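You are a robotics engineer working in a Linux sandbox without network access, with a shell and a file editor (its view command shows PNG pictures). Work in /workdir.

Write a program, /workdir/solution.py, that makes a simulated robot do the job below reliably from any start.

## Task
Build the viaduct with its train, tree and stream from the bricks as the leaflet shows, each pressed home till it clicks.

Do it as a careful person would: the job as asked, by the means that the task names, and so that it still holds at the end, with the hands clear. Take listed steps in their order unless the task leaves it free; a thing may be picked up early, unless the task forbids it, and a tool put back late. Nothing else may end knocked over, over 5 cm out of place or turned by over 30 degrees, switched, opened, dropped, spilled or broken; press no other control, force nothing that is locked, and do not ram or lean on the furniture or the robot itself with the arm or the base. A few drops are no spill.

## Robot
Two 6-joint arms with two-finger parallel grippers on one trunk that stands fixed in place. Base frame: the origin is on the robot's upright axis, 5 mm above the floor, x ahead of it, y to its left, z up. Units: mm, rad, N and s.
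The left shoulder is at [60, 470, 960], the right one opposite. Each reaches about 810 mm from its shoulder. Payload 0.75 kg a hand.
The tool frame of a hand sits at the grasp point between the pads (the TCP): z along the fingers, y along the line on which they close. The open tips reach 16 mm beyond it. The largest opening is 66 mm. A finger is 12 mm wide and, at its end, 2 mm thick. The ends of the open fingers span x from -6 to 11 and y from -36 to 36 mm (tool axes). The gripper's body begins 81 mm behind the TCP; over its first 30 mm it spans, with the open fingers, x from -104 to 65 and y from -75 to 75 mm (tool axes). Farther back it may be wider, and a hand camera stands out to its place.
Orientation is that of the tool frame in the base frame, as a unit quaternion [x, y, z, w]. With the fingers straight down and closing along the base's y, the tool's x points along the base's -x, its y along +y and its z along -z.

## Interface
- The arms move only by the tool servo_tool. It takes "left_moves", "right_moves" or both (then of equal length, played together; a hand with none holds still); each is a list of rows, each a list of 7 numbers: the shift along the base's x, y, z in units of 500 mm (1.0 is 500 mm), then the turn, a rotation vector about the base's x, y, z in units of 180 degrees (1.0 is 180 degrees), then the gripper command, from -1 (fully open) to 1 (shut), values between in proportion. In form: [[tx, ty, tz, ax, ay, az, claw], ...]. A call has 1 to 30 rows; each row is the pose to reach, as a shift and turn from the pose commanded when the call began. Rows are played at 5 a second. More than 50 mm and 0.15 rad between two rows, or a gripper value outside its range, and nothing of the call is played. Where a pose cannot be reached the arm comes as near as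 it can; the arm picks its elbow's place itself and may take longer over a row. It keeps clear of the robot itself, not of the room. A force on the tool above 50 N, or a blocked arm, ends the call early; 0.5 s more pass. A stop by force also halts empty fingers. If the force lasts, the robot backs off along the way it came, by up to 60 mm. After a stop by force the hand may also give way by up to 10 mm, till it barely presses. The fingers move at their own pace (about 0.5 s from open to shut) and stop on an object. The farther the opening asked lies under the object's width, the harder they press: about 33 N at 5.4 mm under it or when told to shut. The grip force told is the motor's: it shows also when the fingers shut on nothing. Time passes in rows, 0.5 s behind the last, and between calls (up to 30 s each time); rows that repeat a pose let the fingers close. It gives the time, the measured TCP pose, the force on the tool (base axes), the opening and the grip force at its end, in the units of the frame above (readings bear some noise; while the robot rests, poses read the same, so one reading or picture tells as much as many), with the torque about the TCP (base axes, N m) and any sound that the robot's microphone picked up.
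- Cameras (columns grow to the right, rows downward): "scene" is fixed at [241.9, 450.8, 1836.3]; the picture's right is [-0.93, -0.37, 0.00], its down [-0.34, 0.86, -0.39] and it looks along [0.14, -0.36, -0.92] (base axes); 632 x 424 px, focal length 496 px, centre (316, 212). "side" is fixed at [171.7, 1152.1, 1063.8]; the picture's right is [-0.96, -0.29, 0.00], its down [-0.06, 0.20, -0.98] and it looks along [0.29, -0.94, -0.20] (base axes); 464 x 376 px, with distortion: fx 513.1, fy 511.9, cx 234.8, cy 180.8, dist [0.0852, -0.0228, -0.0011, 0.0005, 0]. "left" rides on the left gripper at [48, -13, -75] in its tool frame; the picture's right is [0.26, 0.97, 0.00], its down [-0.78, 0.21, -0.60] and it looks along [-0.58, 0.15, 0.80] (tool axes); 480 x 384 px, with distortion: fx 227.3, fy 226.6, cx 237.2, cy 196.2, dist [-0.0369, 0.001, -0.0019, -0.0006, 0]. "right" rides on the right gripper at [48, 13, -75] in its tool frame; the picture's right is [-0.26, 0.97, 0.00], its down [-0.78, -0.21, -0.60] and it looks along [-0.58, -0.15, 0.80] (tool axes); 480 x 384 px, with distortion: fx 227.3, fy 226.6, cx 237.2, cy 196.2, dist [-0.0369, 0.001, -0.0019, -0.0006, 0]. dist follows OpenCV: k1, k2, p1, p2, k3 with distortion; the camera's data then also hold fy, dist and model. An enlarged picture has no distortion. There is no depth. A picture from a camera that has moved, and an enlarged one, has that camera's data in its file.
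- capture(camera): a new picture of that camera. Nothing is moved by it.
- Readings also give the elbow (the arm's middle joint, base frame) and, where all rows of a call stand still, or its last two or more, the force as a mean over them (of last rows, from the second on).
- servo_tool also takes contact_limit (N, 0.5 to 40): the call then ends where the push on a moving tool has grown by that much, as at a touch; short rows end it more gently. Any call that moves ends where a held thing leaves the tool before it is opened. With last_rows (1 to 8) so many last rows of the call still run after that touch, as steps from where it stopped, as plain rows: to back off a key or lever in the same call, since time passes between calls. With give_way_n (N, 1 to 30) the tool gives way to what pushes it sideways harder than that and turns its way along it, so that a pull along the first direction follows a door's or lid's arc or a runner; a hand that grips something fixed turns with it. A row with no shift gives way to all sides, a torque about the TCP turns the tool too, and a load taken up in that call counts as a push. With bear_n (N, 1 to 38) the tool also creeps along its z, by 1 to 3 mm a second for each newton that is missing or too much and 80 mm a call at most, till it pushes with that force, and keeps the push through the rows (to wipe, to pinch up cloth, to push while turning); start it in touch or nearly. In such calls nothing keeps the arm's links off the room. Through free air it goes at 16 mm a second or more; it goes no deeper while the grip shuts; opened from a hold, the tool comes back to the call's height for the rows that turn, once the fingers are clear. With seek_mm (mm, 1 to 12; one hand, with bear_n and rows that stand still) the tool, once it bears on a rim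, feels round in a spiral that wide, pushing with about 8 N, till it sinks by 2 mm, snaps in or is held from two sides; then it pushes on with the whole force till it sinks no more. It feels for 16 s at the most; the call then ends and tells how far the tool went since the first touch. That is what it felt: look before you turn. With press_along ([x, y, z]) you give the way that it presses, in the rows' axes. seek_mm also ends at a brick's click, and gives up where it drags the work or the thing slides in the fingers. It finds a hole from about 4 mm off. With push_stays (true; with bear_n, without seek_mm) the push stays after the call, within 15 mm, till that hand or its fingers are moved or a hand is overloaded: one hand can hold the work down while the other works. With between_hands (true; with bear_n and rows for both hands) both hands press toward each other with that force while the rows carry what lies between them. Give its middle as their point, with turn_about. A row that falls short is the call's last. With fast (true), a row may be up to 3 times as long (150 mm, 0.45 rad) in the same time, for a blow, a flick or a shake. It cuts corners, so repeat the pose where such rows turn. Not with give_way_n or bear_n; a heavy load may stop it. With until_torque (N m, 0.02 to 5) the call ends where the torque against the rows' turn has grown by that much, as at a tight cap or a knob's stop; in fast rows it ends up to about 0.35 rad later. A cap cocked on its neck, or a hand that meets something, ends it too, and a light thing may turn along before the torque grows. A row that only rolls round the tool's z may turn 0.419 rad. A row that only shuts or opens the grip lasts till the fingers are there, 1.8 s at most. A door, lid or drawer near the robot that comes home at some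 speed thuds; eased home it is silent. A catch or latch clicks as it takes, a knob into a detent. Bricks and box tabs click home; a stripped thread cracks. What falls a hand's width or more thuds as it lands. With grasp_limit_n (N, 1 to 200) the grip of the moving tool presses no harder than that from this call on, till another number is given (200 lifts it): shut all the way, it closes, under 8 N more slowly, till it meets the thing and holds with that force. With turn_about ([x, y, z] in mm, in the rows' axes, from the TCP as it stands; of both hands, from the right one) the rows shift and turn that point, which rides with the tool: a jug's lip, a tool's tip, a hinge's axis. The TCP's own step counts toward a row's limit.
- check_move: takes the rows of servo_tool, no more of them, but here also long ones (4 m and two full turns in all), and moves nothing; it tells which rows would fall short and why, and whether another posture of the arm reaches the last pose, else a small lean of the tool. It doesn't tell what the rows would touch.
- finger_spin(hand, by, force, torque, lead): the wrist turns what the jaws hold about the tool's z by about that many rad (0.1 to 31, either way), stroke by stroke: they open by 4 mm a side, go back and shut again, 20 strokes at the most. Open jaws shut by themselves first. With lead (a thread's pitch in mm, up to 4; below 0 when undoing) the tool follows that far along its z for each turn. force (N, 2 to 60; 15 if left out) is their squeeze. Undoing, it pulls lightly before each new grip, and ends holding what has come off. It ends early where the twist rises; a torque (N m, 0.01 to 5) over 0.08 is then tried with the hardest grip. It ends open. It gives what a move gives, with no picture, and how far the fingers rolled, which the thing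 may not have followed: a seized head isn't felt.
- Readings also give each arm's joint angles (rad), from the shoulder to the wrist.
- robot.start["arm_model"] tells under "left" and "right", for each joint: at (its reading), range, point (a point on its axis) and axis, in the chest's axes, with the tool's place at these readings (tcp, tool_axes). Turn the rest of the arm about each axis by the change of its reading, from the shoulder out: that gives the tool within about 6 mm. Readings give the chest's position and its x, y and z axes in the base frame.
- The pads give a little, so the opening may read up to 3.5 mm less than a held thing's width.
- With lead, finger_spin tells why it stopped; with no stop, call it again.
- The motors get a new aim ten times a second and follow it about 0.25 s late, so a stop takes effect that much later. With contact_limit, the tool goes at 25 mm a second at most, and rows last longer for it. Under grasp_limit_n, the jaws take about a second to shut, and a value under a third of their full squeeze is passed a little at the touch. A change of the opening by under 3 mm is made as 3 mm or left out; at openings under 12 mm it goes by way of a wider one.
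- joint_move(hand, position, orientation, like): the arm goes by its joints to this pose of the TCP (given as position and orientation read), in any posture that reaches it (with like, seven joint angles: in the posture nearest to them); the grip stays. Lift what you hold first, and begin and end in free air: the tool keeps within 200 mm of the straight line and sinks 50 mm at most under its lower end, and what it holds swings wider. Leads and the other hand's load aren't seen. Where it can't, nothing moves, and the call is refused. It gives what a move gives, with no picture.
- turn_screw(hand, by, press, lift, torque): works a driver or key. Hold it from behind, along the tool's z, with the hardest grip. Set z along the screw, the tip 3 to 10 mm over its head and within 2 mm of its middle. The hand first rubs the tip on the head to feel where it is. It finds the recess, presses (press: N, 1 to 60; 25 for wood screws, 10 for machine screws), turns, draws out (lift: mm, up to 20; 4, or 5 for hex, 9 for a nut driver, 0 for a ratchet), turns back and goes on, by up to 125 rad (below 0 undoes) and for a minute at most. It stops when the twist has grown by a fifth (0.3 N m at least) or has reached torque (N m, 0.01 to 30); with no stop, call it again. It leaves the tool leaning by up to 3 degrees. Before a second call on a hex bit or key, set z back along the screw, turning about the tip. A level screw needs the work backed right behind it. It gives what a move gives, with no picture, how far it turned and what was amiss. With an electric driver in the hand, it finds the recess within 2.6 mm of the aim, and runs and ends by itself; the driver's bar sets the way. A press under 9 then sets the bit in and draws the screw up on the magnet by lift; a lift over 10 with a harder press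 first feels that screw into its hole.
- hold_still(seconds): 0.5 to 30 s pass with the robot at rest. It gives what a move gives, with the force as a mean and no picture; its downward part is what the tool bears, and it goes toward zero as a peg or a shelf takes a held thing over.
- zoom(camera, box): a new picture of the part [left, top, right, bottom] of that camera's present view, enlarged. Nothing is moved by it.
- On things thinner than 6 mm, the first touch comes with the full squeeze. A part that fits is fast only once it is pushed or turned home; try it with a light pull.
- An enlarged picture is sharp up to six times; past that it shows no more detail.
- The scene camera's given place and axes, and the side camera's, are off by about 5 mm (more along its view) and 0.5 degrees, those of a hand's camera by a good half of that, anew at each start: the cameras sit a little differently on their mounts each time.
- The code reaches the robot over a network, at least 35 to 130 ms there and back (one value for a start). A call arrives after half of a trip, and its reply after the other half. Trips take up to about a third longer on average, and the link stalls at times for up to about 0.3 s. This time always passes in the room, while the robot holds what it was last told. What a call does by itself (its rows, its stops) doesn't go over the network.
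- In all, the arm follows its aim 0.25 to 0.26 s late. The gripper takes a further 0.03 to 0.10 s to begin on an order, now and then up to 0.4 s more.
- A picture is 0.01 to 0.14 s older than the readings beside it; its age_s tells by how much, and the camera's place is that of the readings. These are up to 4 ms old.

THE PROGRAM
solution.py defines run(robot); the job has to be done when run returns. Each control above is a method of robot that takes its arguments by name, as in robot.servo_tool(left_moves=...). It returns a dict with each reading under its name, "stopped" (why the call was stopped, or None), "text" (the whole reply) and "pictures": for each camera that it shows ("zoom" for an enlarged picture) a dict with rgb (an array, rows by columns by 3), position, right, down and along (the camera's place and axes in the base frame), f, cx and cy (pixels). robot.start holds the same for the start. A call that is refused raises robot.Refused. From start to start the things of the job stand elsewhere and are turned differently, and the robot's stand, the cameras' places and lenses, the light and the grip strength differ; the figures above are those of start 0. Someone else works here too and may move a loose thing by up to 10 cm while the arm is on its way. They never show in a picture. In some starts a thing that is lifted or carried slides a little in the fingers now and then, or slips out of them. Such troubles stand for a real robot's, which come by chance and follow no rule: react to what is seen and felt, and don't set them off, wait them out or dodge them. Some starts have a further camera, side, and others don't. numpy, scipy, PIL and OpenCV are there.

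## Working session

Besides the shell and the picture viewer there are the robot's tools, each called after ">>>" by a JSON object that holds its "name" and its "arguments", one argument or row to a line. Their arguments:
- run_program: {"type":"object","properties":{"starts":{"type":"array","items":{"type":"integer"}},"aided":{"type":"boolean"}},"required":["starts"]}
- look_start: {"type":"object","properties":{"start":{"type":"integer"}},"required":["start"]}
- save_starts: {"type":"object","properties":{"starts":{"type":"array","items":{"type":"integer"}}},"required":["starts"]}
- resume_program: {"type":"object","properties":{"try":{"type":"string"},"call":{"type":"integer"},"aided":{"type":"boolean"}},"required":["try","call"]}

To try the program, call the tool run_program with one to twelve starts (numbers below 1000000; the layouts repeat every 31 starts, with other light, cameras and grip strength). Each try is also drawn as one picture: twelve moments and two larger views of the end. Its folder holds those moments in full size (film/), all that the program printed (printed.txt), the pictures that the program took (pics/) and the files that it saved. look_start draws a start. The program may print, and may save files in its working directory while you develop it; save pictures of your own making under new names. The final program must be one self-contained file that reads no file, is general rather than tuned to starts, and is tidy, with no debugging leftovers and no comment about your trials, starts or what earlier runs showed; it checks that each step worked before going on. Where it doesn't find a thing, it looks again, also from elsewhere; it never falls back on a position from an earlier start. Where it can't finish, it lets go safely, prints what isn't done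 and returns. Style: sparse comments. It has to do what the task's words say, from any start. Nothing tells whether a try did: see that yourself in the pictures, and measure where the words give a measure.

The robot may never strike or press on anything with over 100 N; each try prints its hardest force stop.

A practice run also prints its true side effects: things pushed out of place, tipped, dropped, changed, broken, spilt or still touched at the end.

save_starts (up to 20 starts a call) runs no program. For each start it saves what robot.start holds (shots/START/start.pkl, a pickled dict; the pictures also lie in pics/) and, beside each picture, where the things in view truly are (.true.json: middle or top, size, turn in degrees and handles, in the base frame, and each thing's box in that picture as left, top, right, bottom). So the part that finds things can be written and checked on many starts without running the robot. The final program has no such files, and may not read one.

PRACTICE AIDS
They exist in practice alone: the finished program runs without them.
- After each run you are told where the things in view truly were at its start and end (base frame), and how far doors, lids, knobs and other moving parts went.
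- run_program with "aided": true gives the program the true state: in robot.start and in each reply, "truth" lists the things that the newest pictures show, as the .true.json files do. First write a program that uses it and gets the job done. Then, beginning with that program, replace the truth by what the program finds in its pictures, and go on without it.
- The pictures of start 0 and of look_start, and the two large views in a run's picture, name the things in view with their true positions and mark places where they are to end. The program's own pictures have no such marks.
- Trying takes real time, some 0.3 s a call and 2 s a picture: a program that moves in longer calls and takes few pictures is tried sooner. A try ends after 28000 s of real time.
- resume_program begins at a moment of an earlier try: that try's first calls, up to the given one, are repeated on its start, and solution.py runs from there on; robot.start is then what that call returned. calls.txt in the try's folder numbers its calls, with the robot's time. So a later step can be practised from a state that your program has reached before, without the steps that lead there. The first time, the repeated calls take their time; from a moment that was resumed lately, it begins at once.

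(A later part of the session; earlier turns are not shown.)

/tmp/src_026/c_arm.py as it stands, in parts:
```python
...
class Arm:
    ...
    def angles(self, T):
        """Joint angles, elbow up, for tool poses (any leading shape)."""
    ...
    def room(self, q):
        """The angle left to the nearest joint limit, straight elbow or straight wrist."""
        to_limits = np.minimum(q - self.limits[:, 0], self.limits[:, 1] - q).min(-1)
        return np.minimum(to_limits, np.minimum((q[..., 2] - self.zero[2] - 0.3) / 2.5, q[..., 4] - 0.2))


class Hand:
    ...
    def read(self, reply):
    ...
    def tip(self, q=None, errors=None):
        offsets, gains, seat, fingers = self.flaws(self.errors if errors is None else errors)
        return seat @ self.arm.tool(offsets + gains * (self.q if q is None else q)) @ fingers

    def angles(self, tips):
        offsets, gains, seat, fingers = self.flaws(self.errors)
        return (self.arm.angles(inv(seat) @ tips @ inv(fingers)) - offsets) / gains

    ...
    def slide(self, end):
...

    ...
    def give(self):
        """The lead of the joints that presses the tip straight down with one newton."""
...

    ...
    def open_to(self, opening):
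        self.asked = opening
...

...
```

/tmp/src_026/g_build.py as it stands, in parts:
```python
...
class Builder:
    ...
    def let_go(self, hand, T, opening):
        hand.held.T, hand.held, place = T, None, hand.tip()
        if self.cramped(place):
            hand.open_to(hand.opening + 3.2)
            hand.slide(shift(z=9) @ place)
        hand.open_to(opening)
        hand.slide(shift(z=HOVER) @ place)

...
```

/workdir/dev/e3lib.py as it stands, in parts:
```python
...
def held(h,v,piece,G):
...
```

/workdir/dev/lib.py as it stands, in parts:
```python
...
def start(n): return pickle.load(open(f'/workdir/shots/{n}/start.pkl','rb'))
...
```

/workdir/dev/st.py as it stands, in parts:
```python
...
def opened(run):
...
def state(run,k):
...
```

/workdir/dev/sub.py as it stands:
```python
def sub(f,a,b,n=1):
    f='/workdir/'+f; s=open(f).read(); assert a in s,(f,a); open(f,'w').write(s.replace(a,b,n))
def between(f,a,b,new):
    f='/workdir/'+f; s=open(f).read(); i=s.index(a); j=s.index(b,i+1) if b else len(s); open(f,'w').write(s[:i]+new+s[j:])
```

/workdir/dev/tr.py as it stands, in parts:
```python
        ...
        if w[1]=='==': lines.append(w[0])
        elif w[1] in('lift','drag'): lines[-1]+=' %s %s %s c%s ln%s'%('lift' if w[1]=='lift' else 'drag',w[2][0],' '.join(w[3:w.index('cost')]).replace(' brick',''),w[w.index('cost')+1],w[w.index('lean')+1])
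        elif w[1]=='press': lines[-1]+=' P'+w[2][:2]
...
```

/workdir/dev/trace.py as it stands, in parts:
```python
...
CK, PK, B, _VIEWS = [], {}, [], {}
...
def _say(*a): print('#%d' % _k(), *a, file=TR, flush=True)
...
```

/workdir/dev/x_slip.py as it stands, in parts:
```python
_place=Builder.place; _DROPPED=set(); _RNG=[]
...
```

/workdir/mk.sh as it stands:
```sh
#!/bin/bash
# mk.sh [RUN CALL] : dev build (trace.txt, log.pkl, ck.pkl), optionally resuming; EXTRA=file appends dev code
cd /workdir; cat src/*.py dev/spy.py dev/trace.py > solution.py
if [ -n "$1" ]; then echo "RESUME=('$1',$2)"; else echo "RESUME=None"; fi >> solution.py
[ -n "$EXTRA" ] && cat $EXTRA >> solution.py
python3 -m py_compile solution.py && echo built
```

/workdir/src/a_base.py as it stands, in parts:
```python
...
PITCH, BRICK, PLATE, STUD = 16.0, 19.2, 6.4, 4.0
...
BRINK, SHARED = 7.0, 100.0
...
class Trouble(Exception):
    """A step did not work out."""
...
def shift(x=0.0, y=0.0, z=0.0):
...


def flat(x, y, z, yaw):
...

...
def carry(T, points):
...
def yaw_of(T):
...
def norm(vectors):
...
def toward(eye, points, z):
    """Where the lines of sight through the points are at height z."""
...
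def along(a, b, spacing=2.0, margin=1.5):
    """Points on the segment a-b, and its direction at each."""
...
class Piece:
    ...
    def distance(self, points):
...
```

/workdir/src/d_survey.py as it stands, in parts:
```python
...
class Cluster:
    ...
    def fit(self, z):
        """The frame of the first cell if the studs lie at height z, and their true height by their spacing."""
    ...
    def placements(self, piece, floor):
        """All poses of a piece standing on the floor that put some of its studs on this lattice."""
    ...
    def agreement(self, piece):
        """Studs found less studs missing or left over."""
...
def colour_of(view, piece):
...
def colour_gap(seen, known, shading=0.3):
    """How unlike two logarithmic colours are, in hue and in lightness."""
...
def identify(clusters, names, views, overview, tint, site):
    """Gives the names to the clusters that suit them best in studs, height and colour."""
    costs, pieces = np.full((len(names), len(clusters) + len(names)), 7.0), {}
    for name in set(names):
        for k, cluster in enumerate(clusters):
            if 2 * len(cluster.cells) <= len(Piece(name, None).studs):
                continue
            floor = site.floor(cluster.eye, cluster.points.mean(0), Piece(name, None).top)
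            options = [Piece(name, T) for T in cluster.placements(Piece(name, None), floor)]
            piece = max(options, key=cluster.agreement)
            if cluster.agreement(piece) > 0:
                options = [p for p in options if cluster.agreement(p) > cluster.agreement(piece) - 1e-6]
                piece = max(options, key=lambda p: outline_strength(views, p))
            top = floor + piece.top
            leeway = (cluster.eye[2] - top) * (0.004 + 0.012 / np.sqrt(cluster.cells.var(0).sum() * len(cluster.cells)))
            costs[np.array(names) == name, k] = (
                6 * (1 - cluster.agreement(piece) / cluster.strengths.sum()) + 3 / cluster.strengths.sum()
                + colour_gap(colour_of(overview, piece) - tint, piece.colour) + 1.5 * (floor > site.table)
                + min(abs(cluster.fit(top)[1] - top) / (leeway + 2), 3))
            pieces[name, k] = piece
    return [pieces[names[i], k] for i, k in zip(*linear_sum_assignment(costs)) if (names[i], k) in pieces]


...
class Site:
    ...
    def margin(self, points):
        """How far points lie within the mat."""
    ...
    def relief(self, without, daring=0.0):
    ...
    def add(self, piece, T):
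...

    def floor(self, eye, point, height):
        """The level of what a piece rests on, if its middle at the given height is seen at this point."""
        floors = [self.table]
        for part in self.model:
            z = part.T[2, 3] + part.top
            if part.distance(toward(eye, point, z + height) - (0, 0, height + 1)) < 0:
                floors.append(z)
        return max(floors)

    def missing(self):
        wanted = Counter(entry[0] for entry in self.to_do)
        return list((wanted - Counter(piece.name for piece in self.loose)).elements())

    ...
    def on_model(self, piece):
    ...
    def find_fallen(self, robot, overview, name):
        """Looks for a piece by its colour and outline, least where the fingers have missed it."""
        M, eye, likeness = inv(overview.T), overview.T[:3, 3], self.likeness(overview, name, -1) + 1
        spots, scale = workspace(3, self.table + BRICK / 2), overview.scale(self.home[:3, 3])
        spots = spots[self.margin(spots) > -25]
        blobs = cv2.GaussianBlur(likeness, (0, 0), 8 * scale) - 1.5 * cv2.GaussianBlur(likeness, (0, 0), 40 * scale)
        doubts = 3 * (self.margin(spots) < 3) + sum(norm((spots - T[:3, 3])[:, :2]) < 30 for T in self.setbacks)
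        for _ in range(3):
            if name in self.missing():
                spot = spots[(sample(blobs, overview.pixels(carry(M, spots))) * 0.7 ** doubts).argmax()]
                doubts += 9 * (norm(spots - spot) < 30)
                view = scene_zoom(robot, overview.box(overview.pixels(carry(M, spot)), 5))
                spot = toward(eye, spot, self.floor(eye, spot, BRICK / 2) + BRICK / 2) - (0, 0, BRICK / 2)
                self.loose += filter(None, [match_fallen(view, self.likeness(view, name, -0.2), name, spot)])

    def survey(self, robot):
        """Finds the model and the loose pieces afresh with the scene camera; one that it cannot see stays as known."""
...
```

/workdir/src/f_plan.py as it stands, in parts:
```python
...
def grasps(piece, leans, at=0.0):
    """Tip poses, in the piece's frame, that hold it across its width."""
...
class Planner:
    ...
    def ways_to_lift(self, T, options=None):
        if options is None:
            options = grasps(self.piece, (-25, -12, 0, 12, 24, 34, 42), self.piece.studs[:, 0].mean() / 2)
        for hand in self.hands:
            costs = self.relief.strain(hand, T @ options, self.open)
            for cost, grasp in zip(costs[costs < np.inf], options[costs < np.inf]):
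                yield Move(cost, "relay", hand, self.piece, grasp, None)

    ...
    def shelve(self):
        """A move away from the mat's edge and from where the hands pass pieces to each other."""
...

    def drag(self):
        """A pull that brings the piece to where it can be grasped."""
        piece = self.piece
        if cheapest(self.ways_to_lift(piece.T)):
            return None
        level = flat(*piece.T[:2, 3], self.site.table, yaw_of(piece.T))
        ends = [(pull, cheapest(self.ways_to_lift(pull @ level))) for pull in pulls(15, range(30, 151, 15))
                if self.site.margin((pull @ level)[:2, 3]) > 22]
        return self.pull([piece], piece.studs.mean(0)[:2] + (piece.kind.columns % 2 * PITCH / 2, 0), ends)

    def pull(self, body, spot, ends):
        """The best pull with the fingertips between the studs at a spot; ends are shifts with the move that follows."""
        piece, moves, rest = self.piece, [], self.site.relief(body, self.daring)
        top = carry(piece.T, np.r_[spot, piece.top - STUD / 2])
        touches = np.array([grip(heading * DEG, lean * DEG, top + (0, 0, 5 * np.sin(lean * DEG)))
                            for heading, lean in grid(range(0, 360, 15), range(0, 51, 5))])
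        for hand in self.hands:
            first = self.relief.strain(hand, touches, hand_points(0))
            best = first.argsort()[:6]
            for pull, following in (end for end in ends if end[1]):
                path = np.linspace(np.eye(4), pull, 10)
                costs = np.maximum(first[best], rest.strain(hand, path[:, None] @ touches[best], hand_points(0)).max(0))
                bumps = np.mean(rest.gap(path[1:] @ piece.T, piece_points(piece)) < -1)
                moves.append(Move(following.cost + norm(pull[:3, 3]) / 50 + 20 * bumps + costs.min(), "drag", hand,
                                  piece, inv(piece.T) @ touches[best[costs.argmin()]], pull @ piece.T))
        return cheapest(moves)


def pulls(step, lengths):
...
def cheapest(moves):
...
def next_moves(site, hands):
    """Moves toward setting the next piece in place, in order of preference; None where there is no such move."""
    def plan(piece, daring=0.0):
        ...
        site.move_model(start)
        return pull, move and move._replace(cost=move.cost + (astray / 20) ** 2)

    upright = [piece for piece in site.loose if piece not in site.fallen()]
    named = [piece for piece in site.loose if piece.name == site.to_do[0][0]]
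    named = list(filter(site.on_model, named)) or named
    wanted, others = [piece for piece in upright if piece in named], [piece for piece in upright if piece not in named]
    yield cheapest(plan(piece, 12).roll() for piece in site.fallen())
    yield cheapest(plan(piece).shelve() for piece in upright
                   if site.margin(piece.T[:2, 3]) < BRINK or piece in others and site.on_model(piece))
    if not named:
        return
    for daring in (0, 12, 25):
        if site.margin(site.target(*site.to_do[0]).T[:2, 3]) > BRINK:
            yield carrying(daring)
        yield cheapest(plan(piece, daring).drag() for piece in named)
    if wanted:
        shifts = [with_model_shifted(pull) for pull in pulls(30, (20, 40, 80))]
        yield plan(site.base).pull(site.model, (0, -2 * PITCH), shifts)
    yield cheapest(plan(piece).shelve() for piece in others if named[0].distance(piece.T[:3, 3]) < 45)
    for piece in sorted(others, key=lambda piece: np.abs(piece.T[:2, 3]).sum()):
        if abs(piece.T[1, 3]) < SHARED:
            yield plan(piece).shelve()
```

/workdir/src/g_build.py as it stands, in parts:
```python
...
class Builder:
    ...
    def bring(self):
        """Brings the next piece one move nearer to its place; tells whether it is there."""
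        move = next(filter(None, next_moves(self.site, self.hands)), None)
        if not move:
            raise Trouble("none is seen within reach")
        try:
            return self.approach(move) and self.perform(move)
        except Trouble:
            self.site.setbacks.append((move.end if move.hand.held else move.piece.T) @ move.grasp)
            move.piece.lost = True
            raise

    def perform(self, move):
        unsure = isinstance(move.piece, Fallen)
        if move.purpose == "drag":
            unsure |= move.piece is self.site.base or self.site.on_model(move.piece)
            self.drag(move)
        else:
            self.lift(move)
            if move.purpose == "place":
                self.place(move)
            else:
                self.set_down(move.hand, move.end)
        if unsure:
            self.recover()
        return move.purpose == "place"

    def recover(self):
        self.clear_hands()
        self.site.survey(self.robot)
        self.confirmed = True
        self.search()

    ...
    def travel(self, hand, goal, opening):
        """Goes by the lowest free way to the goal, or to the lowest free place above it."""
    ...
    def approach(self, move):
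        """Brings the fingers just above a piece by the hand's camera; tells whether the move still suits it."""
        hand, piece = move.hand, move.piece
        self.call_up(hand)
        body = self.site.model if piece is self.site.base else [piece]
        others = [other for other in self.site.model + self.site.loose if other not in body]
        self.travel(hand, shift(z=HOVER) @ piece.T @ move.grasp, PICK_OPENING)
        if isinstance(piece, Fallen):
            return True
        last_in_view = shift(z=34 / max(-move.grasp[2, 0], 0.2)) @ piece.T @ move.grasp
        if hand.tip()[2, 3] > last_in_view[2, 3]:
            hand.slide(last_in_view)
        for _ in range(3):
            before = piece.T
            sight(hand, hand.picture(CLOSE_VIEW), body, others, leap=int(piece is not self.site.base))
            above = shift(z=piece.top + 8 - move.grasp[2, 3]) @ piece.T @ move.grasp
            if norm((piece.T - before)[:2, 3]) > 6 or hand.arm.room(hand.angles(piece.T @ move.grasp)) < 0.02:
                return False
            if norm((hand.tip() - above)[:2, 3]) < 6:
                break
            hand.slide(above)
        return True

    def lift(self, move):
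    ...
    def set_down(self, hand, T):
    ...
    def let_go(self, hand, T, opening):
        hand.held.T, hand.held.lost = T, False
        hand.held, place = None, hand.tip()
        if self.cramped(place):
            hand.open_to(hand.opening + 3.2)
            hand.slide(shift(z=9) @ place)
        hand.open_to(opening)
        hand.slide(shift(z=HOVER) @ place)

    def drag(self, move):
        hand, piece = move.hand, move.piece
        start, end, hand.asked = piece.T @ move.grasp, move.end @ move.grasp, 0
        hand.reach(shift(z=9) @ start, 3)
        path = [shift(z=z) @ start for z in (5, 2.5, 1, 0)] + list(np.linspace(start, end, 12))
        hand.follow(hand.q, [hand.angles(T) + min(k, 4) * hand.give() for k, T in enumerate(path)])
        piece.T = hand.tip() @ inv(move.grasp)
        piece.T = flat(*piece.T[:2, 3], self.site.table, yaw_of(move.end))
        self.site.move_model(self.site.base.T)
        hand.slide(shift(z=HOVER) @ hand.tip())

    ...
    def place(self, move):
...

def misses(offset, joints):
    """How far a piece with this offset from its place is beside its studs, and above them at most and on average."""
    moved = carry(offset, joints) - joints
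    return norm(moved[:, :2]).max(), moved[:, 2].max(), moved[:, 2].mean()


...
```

View /workdir/pics/m.png

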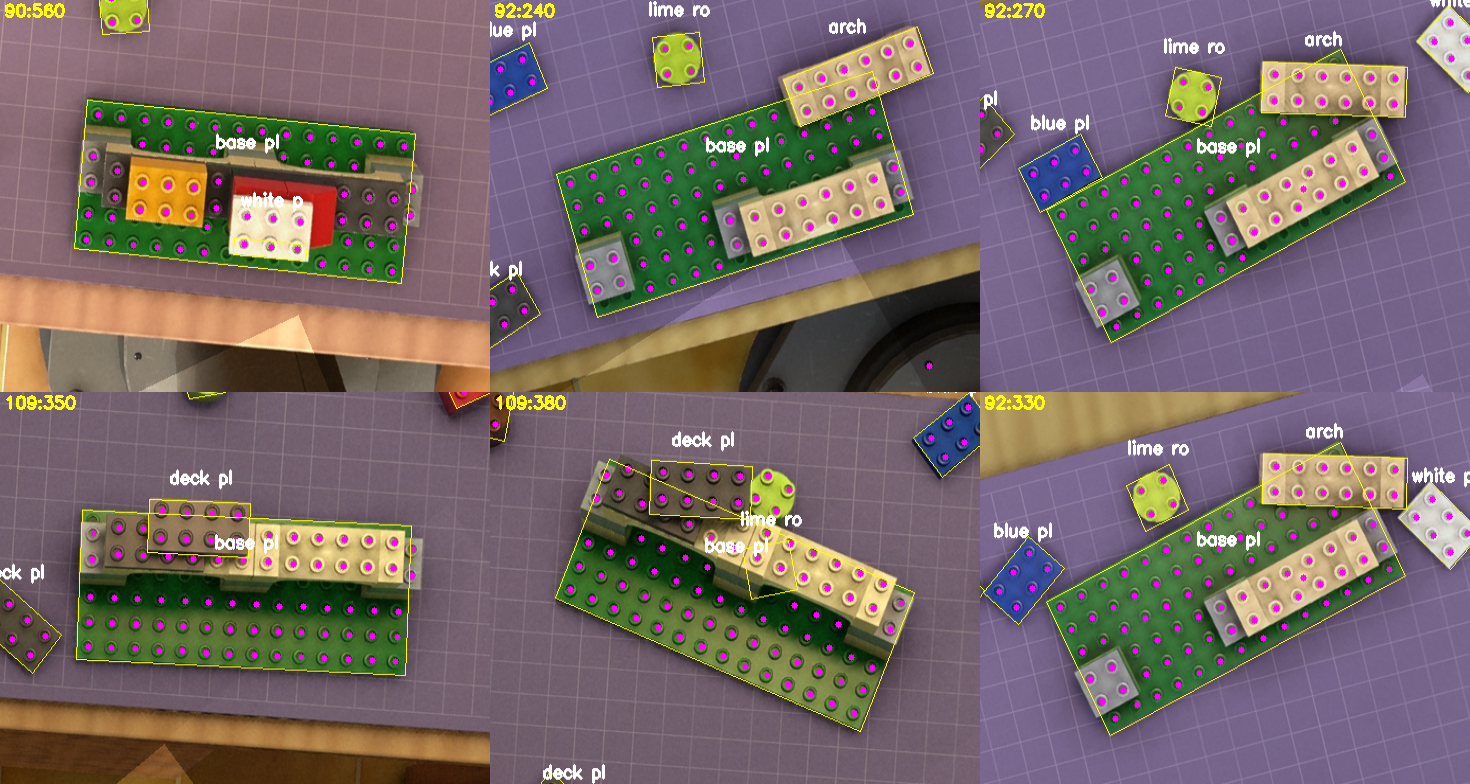

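```bash
cd /workdir && python3 - <<'EOF'
exec(open('dev/sub.py').read())
f='src/g_build.py'
sub(f,'''            self.site.setbacks.append((move.end if move.hand.held else move.piece.T) @ move.grasp)
            move.piece.lost = True
''','''            if move.hand.held:
                move.piece.T = shift(z=STUD * (move.purpose == "place")) @ move.end
            else:
                move.piece.lost = True
            self.site.setbacks.append(move.piece.T @ move.grasp)
''')
sub(f,'''        hand.held.T, hand.held.lost = T, False
        hand.held, place = None, hand.tip()
''','''        hand.held.T, hand.held, place = T, None, hand.tip()
''')
between(f,'    def perform(self','    def recover(self','''    def perform(self, move):
        touch = move.piece.T @ move.grasp
        if move.purpose in ("drag", "shove"):
            self.drag(move)
        else:
            self.lift(move)
            if move.purpose == "place":
                self.place(move)
            else:
                self.set_down(move.hand, move.end)
        if move.piece is self.site.base or is_rough(move):
            self.site.setbacks.append(touch)
            self.recover()
        return move.purpose == "place"

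''')
sub(f,'''        if isinstance(piece, Fallen):
            return True
''','''        if is_rough(move):
            return True
''')
sub(f,'''            above = shift(z=piece.top + 8''','''            if any(other.distance(carry(piece.T, np.array([0, 0, piece.height / 2]))) < -STUD for other in others):
                raise Trouble("the studs seen belong to another piece")
            above = shift(z=piece.top + 8''')
sub(f,'if norm((piece.T - before)[:2, 3]) > 6 or','if norm((piece.T - before)[:3, 3]) > 6 or')
sub(f,'''        start, end, hand.asked = piece.T @ move.grasp, move.end @ move.grasp, 0
''','''        start, end, force = piece.T @ move.grasp, move.end @ move.grasp, 4 if move.purpose == "drag" else 0
        hand.open_to(0)
''')
sub(f,'min(k, 4) * hand.give()','min(k, force) * hand.give()')
sub(f,'def misses(offset','''def is_rough(move):
    """Whether a move is made by the scene camera alone, with an outcome that has to be looked at."""
    return move.purpose == "shove" or isinstance(move.piece, Fallen)


def misses(offset''')
f='src/f_plan.py'
sub(f,'''            options = grasps(self.piece, (-25, -12, 0, 12, 24, 34, 42), self.piece.studs[:, 0].mean() / 2)
''','''            options = grasps(self.piece, (-25, -12, 0, 12, 24, 34, 42), self.piece.studs[:, 0].mean() / 2)
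            options = shift(z=min(self.daring, self.piece.height) / 4) @ options
''')
between(f,'    def drag(self):','        touches = np.array','''    def drag(self):
        """A pull that brings the piece to where it can be grasped; a shove if a pull would take the model along."""
        piece = self.piece
        if cheapest(self.ways_to_lift(piece.T)):
            return None
        level = flat(*piece.T[:2, 3], self.site.table, yaw_of(piece.T))
        ends = [(pull, cheapest(self.ways_to_lift(pull @ level))) for pull in pulls(15, range(30, 151, 15))
                if self.site.margin((pull @ level)[:2, 3]) > 22]
        if self.site.on_model(piece):
            return cheapest(self.shove(*end) for end in ends if end[1])
        return self.pull([piece], piece.studs.mean(0) + (piece.kind.columns % 2 * PITCH / 2, 0, 0), ends)

    def shove(self, pull, following):
        way = pull[:2, 3] @ self.piece.T[:2, :2]
        behind = -way / (np.abs(way) / (self.piece.half + 10)).max()
        move = self.pull([self.piece], np.r_[behind, self.piece.top / 2], [(pull, following)])
        return move and move._replace(purpose="shove")

    def pull(self, body, spot, ends):
        """The best pull with the shut fingertips at a spot of the piece; ends are shifts with the move that follows."""
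        piece, moves, top = self.piece, [], carry(self.piece.T, spot)
        rest = self.site.relief(body, self.daring) if len(body) > 1 else self.relief
''')
sub(f,'return self.pull([piece], piece.studs.mean(0) + (piece.kind.columns % 2 * PITCH / 2, 0, 0), ends)',
 '''between_studs = piece.studs[:, 0].mean() + piece.kind.columns % 2 * PITCH / 2
        return self.pull([piece], np.array([between_studs, 0, piece.top - STUD / 2]), ends)''')
sub(f,'site.model, (0, -2 * PITCH), shifts)','site.model, np.array([0, -2 * PITCH, PLATE + STUD / 2]), shifts)')
sub(f,'yield cheapest(plan(piece, daring).drag() for piece in named)','yield cheapest(plan(piece, daring).drag() for piece in named if daring or not site.on_model(piece))')
sub(f,'''    yield cheapest(plan(piece).shelve() for piece in upright
                   if site.margin(piece.T[:2, 3]) < BRINK or piece in others and site.on_model(piece))
''','''    yield cheapest(plan(piece, 12).shelve() for piece in filter(site.on_model, others))
    yield cheapest(plan(piece).shelve() for piece in upright if site.margin(piece.T[:2, 3]) < BRINK)
''')
f='src/d_survey.py'
sub(f,'(0, 0, height + 1)) < 0:','(0, 0, height + 1)) < 5:')
sub('dev/tr.py',"'lift' if w[1]=='lift' else 'drag'","'lift' if w[1]=='lift' else w[2].split(':')[1]")
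EOF
cat > dev/t_next.py <<'EOF'
# t_next.py RUN:k : redo the survey before call k and show the next move
exec(open('/workdir/dev/sv.py').read().split("if sys.argv[0].endswith('sv.py')")[0]); import time
for a in sys.argv[1:]:
    run,k=a.split(':'); L,K0,PK=opened(run); b=state(run,max(a for a in PK if a<=int(k) and L[a-K0][0]=='capture'))[0]; s=b.site
    for p in s.loose: p.lost=p.name==s.to_do[0][0]
    try: s.survey(b.robot)
    except Done as e: print(e)
    t=time.time(); m=next(filter(None,next_moves(s,b.hands)),None)
    print(a,m and (m.purpose,type(m.piece).__name__,m.piece.name,'c%.1f'%m.cost,m.piece.T[:3,3].round()-(0,0,round(s.table)),m.end[:2,3].round(),m.grasp[:3,3].round(1)),'%.1fs'%(time.time()-t))
EOF
python3 dev/t_next.py 028_start90:560 028_start92:240 028_start92:270 028_start109:350 026_start93:530 026_start93:570 026_start91:175 026_start94:440
```

```text
diverged at 562: servo_tool vs zoom
028_start90:560 None 0.0s
028_start92:240 ('place', 'Piece', 'arch', 'c5.0', array([433., 211.,  10.]), array([327., 333.]), array([-0. ,  0. ,  9.8])) 0.0s
028_start92:270 ('shove', 'Piece', 'arch', 'c22.4', array([522., 289.,  10.]), array([552., 237.]), array([41.6, 25.8, 12.9])) 1.0s
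028_start109:350 ('relay', 'Piece', 'deck plate', 'c7.5', array([405., 166.,  74.]), array([480., 224.]), array([0. , 0. , 2.9])) 0.5s
026_start93:530 ('shove', 'Piece', 'black brick', 'c12.9', array([449.,  99.,  10.]), array([414., -31.]), array([-41.8,   7.4,  13.3])) 0.9s
026_start93:570 ('shove', 'Fallen', 'black brick', 'c12.3', array([378.,  76.,  10.]), array([343., -55.]), array([-41.8,   0. ,  12.9])) 0.6s
026_start91:175 ('drag', 'Fallen', 'beige brick', 'c10.1', array([457., 157.,   0.]), array([379., 202.]), array([ 0. ,  0. , 29.6])) 0.4s
026_start94:440 ('place', 'Piece', 'deck plate', 'c2.3', array([503., 349.,   0.]), array([438., 124.]), array([0. , 0. , 1.3])) 0.1s
```

```bash
cd /workdir && python3 - <<'EOF'
exec(open('dev/sub.py').read())
f='src/d_survey.py'
between(f,'    def floor(self','    def missing(self','''    def floors(self, eye, point, height):
        """The lowest and the highest level that a piece may rest on, if its middle at a height is seen at this point."""
        def level(part):
            z = part.T[2, 3] + part.top
            return z if part.distance(toward(eye, point, z + height) - (0, 0, height + 1)) < 5 else self.table

        return level(self.base), max(map(level, self.model))

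''')
sub(f,'self.floor(eye, spot, BRICK / 2) + BRICK','self.floors(eye, spot, BRICK / 2)[0] + BRICK')
between(f,'    for name in set(names):','            piece = max(options, key=cluster.agreement)','''    for name in set(names):
        sought = Piece(name, None)
        for k, cluster in enumerate(clusters):
            if 2 * len(cluster.cells) <= len(sought.studs):
                continue
            by_spacing = cluster.fit(site.table + sought.top)[1] - sought.top
            floor = min(site.floors(cluster.eye, cluster.points.mean(0), sought.top), key=lambda z: abs(z - by_spacing))
            options = [Piece(name, T) for T in cluster.placements(sought, floor)]
''')
between(f,'            top = floor + piece.top\n','            pieces[name, k] = piece','''            leeway = (cluster.eye[2] - floor) * (0.004 + 0.012 / norm((cluster.cells - cluster.cells.mean(0)).ravel()))
            costs[np.array(names) == name, k] = (
                6 * (1 - cluster.agreement(piece) / cluster.strengths.sum()) + 3 / cluster.strengths.sum()
                + colour_gap(colour_of(overview, piece) - tint, piece.colour) + 1.5 * (floor > site.table)
                + min(abs(by_spacing - floor) / (leeway + 2), 3))
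''')
f='dev/x_slip.py'
open('/workdir/'+f,'w').write('''_place=Builder.place; _DROPPED=set(); _RNG=[]; _off=Builder.offset; _CNT=[0]
def _p(b,move):
    h=move.hand; n=len(b.site.model); seed=int(abs(b.robot.start['left_position'][0])*10)
    if not _RNG: _RNG.append(np.random.default_rng(seed))
    rng=_RNG[0]; _CNT[0]=0
    if n not in _DROPPED and ((n+seed)%4==0 and n>2 or n==16+seed%2):
        _DROPPED.add(n); goal=shift(z=25)@move.end@inv(h.hold); d=h.tip()[:2,3]-goal[:2,3]; goal[:2,3]+=d/norm(d)*min(norm(d),rng.uniform(10,70)); goal[2,3]=max(goal[2,3],b.site.table+45)
        if rng.uniform()<.35: _CNT[0]=rng.integers(1,4)
        elif b.site.margin(goal[:2,3])>50 and h.arm.room(h.angles(goal))>.05:
            b.travel(h,goal,0); h.open_to(36); _say('DROP'); h.slide(shift(z=15)@h.tip()); h.open_to(0)
    _place(b,move)
def _o(b,h,*a,**k):
    _CNT[0]-=1
    if _CNT[0]==0: h.open_to(36); _say('DROP2'); h.slide(shift(z=20)@h.tip()); h.open_to(0)
    return _off(b,h,*a,**k)
Builder.place=_p; Builder.offset=_o
_nm=next_moves; _NONE=[0]
def next_moves(*a):
    yield from _nm(*a)
    _NONE[0]+=1
    if _NONE[0]>2: raise RuntimeError('stuck')
''')
EOF
cat dev/t_sv.py; python3 dev/t_sv.py 027_start{100,101,103,105,106} 028_start{94,108} 2>&1 | cut -c1-200 | tail -12;  python3 dev/t_next.py 028_start92:240 028_start109:350
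```

```text
# t_sv.py RUN.. : all logged surveys redone; prints missing names, riders and changed names
exec(open('/workdir/dev/sv.py').read().split("if sys.argv[0].endswith('sv.py')")[0])
def scene_zoom(r,box):
    if box is None: return View(r.zoom()['pictures']['zoom'])
    box=np.array(box); B=np.array([e[1]['box'] for e in Z]); return View(pic(Z[np.abs(B[:,:2]+B[:,2:]-box[:2]-box[2:]).max(1).argmin()]))
tiles=lambda *a:[None]*len(Z)
for run in sys.argv[1:]:
    L,K0,PK=opened(run); out=[]
    for i,e in enumerate(L):
        if e[0]!='capture': continue
        Z=L[i+1:next((j for j in range(i+1,len(L)) if L[j][0]!='zoom'),len(L))]
        try: s,_=redo(run if i+K0 not in PK else '%s:%d'%(run,i+K0))
        except Done as d: out.append('#%d %s'%(i+K0,d)); continue
        if i<10: Site.ground=s.ground
        nxt=[k for k in PK if k>i+K0]; old=state(run,min(nxt))[0].site.loose if nxt else []
        o=''.join(' -'+n for n in s.missing())+''.join(' %s:%s@%s'%(type(p).__name__,p.name,(inv(s.base.T)@p.T)[:3,3].round())+(str(p.inner[2,:3].round(1)) if p in s.fallen() else '') for p in s.loose if p.T[2,3]>s.table+1 or p in s.fallen())+''.join(' CHANGED '+p.name for p in old if not any(q.name==p.name and norm((p.T-q.T)[:2,3])<5 for q in s.loose))
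        if o and (not out or o not in out[-1]): out.append('#%d'%(i+K0)+o)
    if out: print(run,*out,sep=' | ')
    _cache.clear()
Traceback (most recent call last):
  File "/workdir/dev/t_sv.py", line 14, in <module>
    if i<10: Site.ground=s.ground
                         ^^^^^^^^
AttributeError: 'Site' object has no attribute 'ground'
028_start92:240 ('place', 'Piece', 'arch', 'c5.0', array([433., 211.,  10.]), array([327., 333.]), array([-0. ,  0. ,  9.8])) 0.0s
028_start109:350 ('relay', 'Piece', 'deck plate', 'c7.5', array([405., 166.,  74.]), array([480., 224.]), array([0. , 0. , 2.9])) 0.5s
```

```bash
cd /workdir && sed -i 's/Site.ground=s.ground/Site.mat_colour=s.mat_colour/' dev/t_sv.py; (OMP_NUM_THREADS=1 python3 dev/t_sv.py 027_start{96,97,98,100,101,102,103,104,105,106} > /tmp/a1 2>&1 &  OMP_NUM_THREADS=1 python3 dev/t_sv.py 028_start{94,108} 024_start{77,84} > /tmp/a2 2>&1; wait); cat /tmp/a1 /tmp/a2 | cut -c1-420; EXTRA=dev/x_slip.py ./mk.sh
```

```text
028_start94 | #277 Fallen:grey brick@[103. 104.   0.][0. 1. 0.] | #309 Fallen:grey brick@[-17.  93.   0.][0. 1. 0.] | #726 Fallen:brown round brick@[-24. 112.   0.][ 0. -1. -0.] | #759 Fallen:brown round brick@[-42. 123.   0.][ 0. -1. -0.] | #790 Fallen:brown round brick@[-46. 118.   0.][ 1.  0. -0.]
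028_start108 | #501 Fallen:yellow brick@[-31. 181.   0.][0. 1. 0.] | #532 Fallen:yellow brick@[-43. 162.   0.][ 1.  0. -0.] | #709 Fallen:white plate@[-64.  72.   0.][-0.  0. -1.] | #743 Fallen:white plate@[-107.   92.    0.][-0.  0. -1.]
024_start77 | #531 Piece:blue plate@[-47. -30.  10.]
built
```

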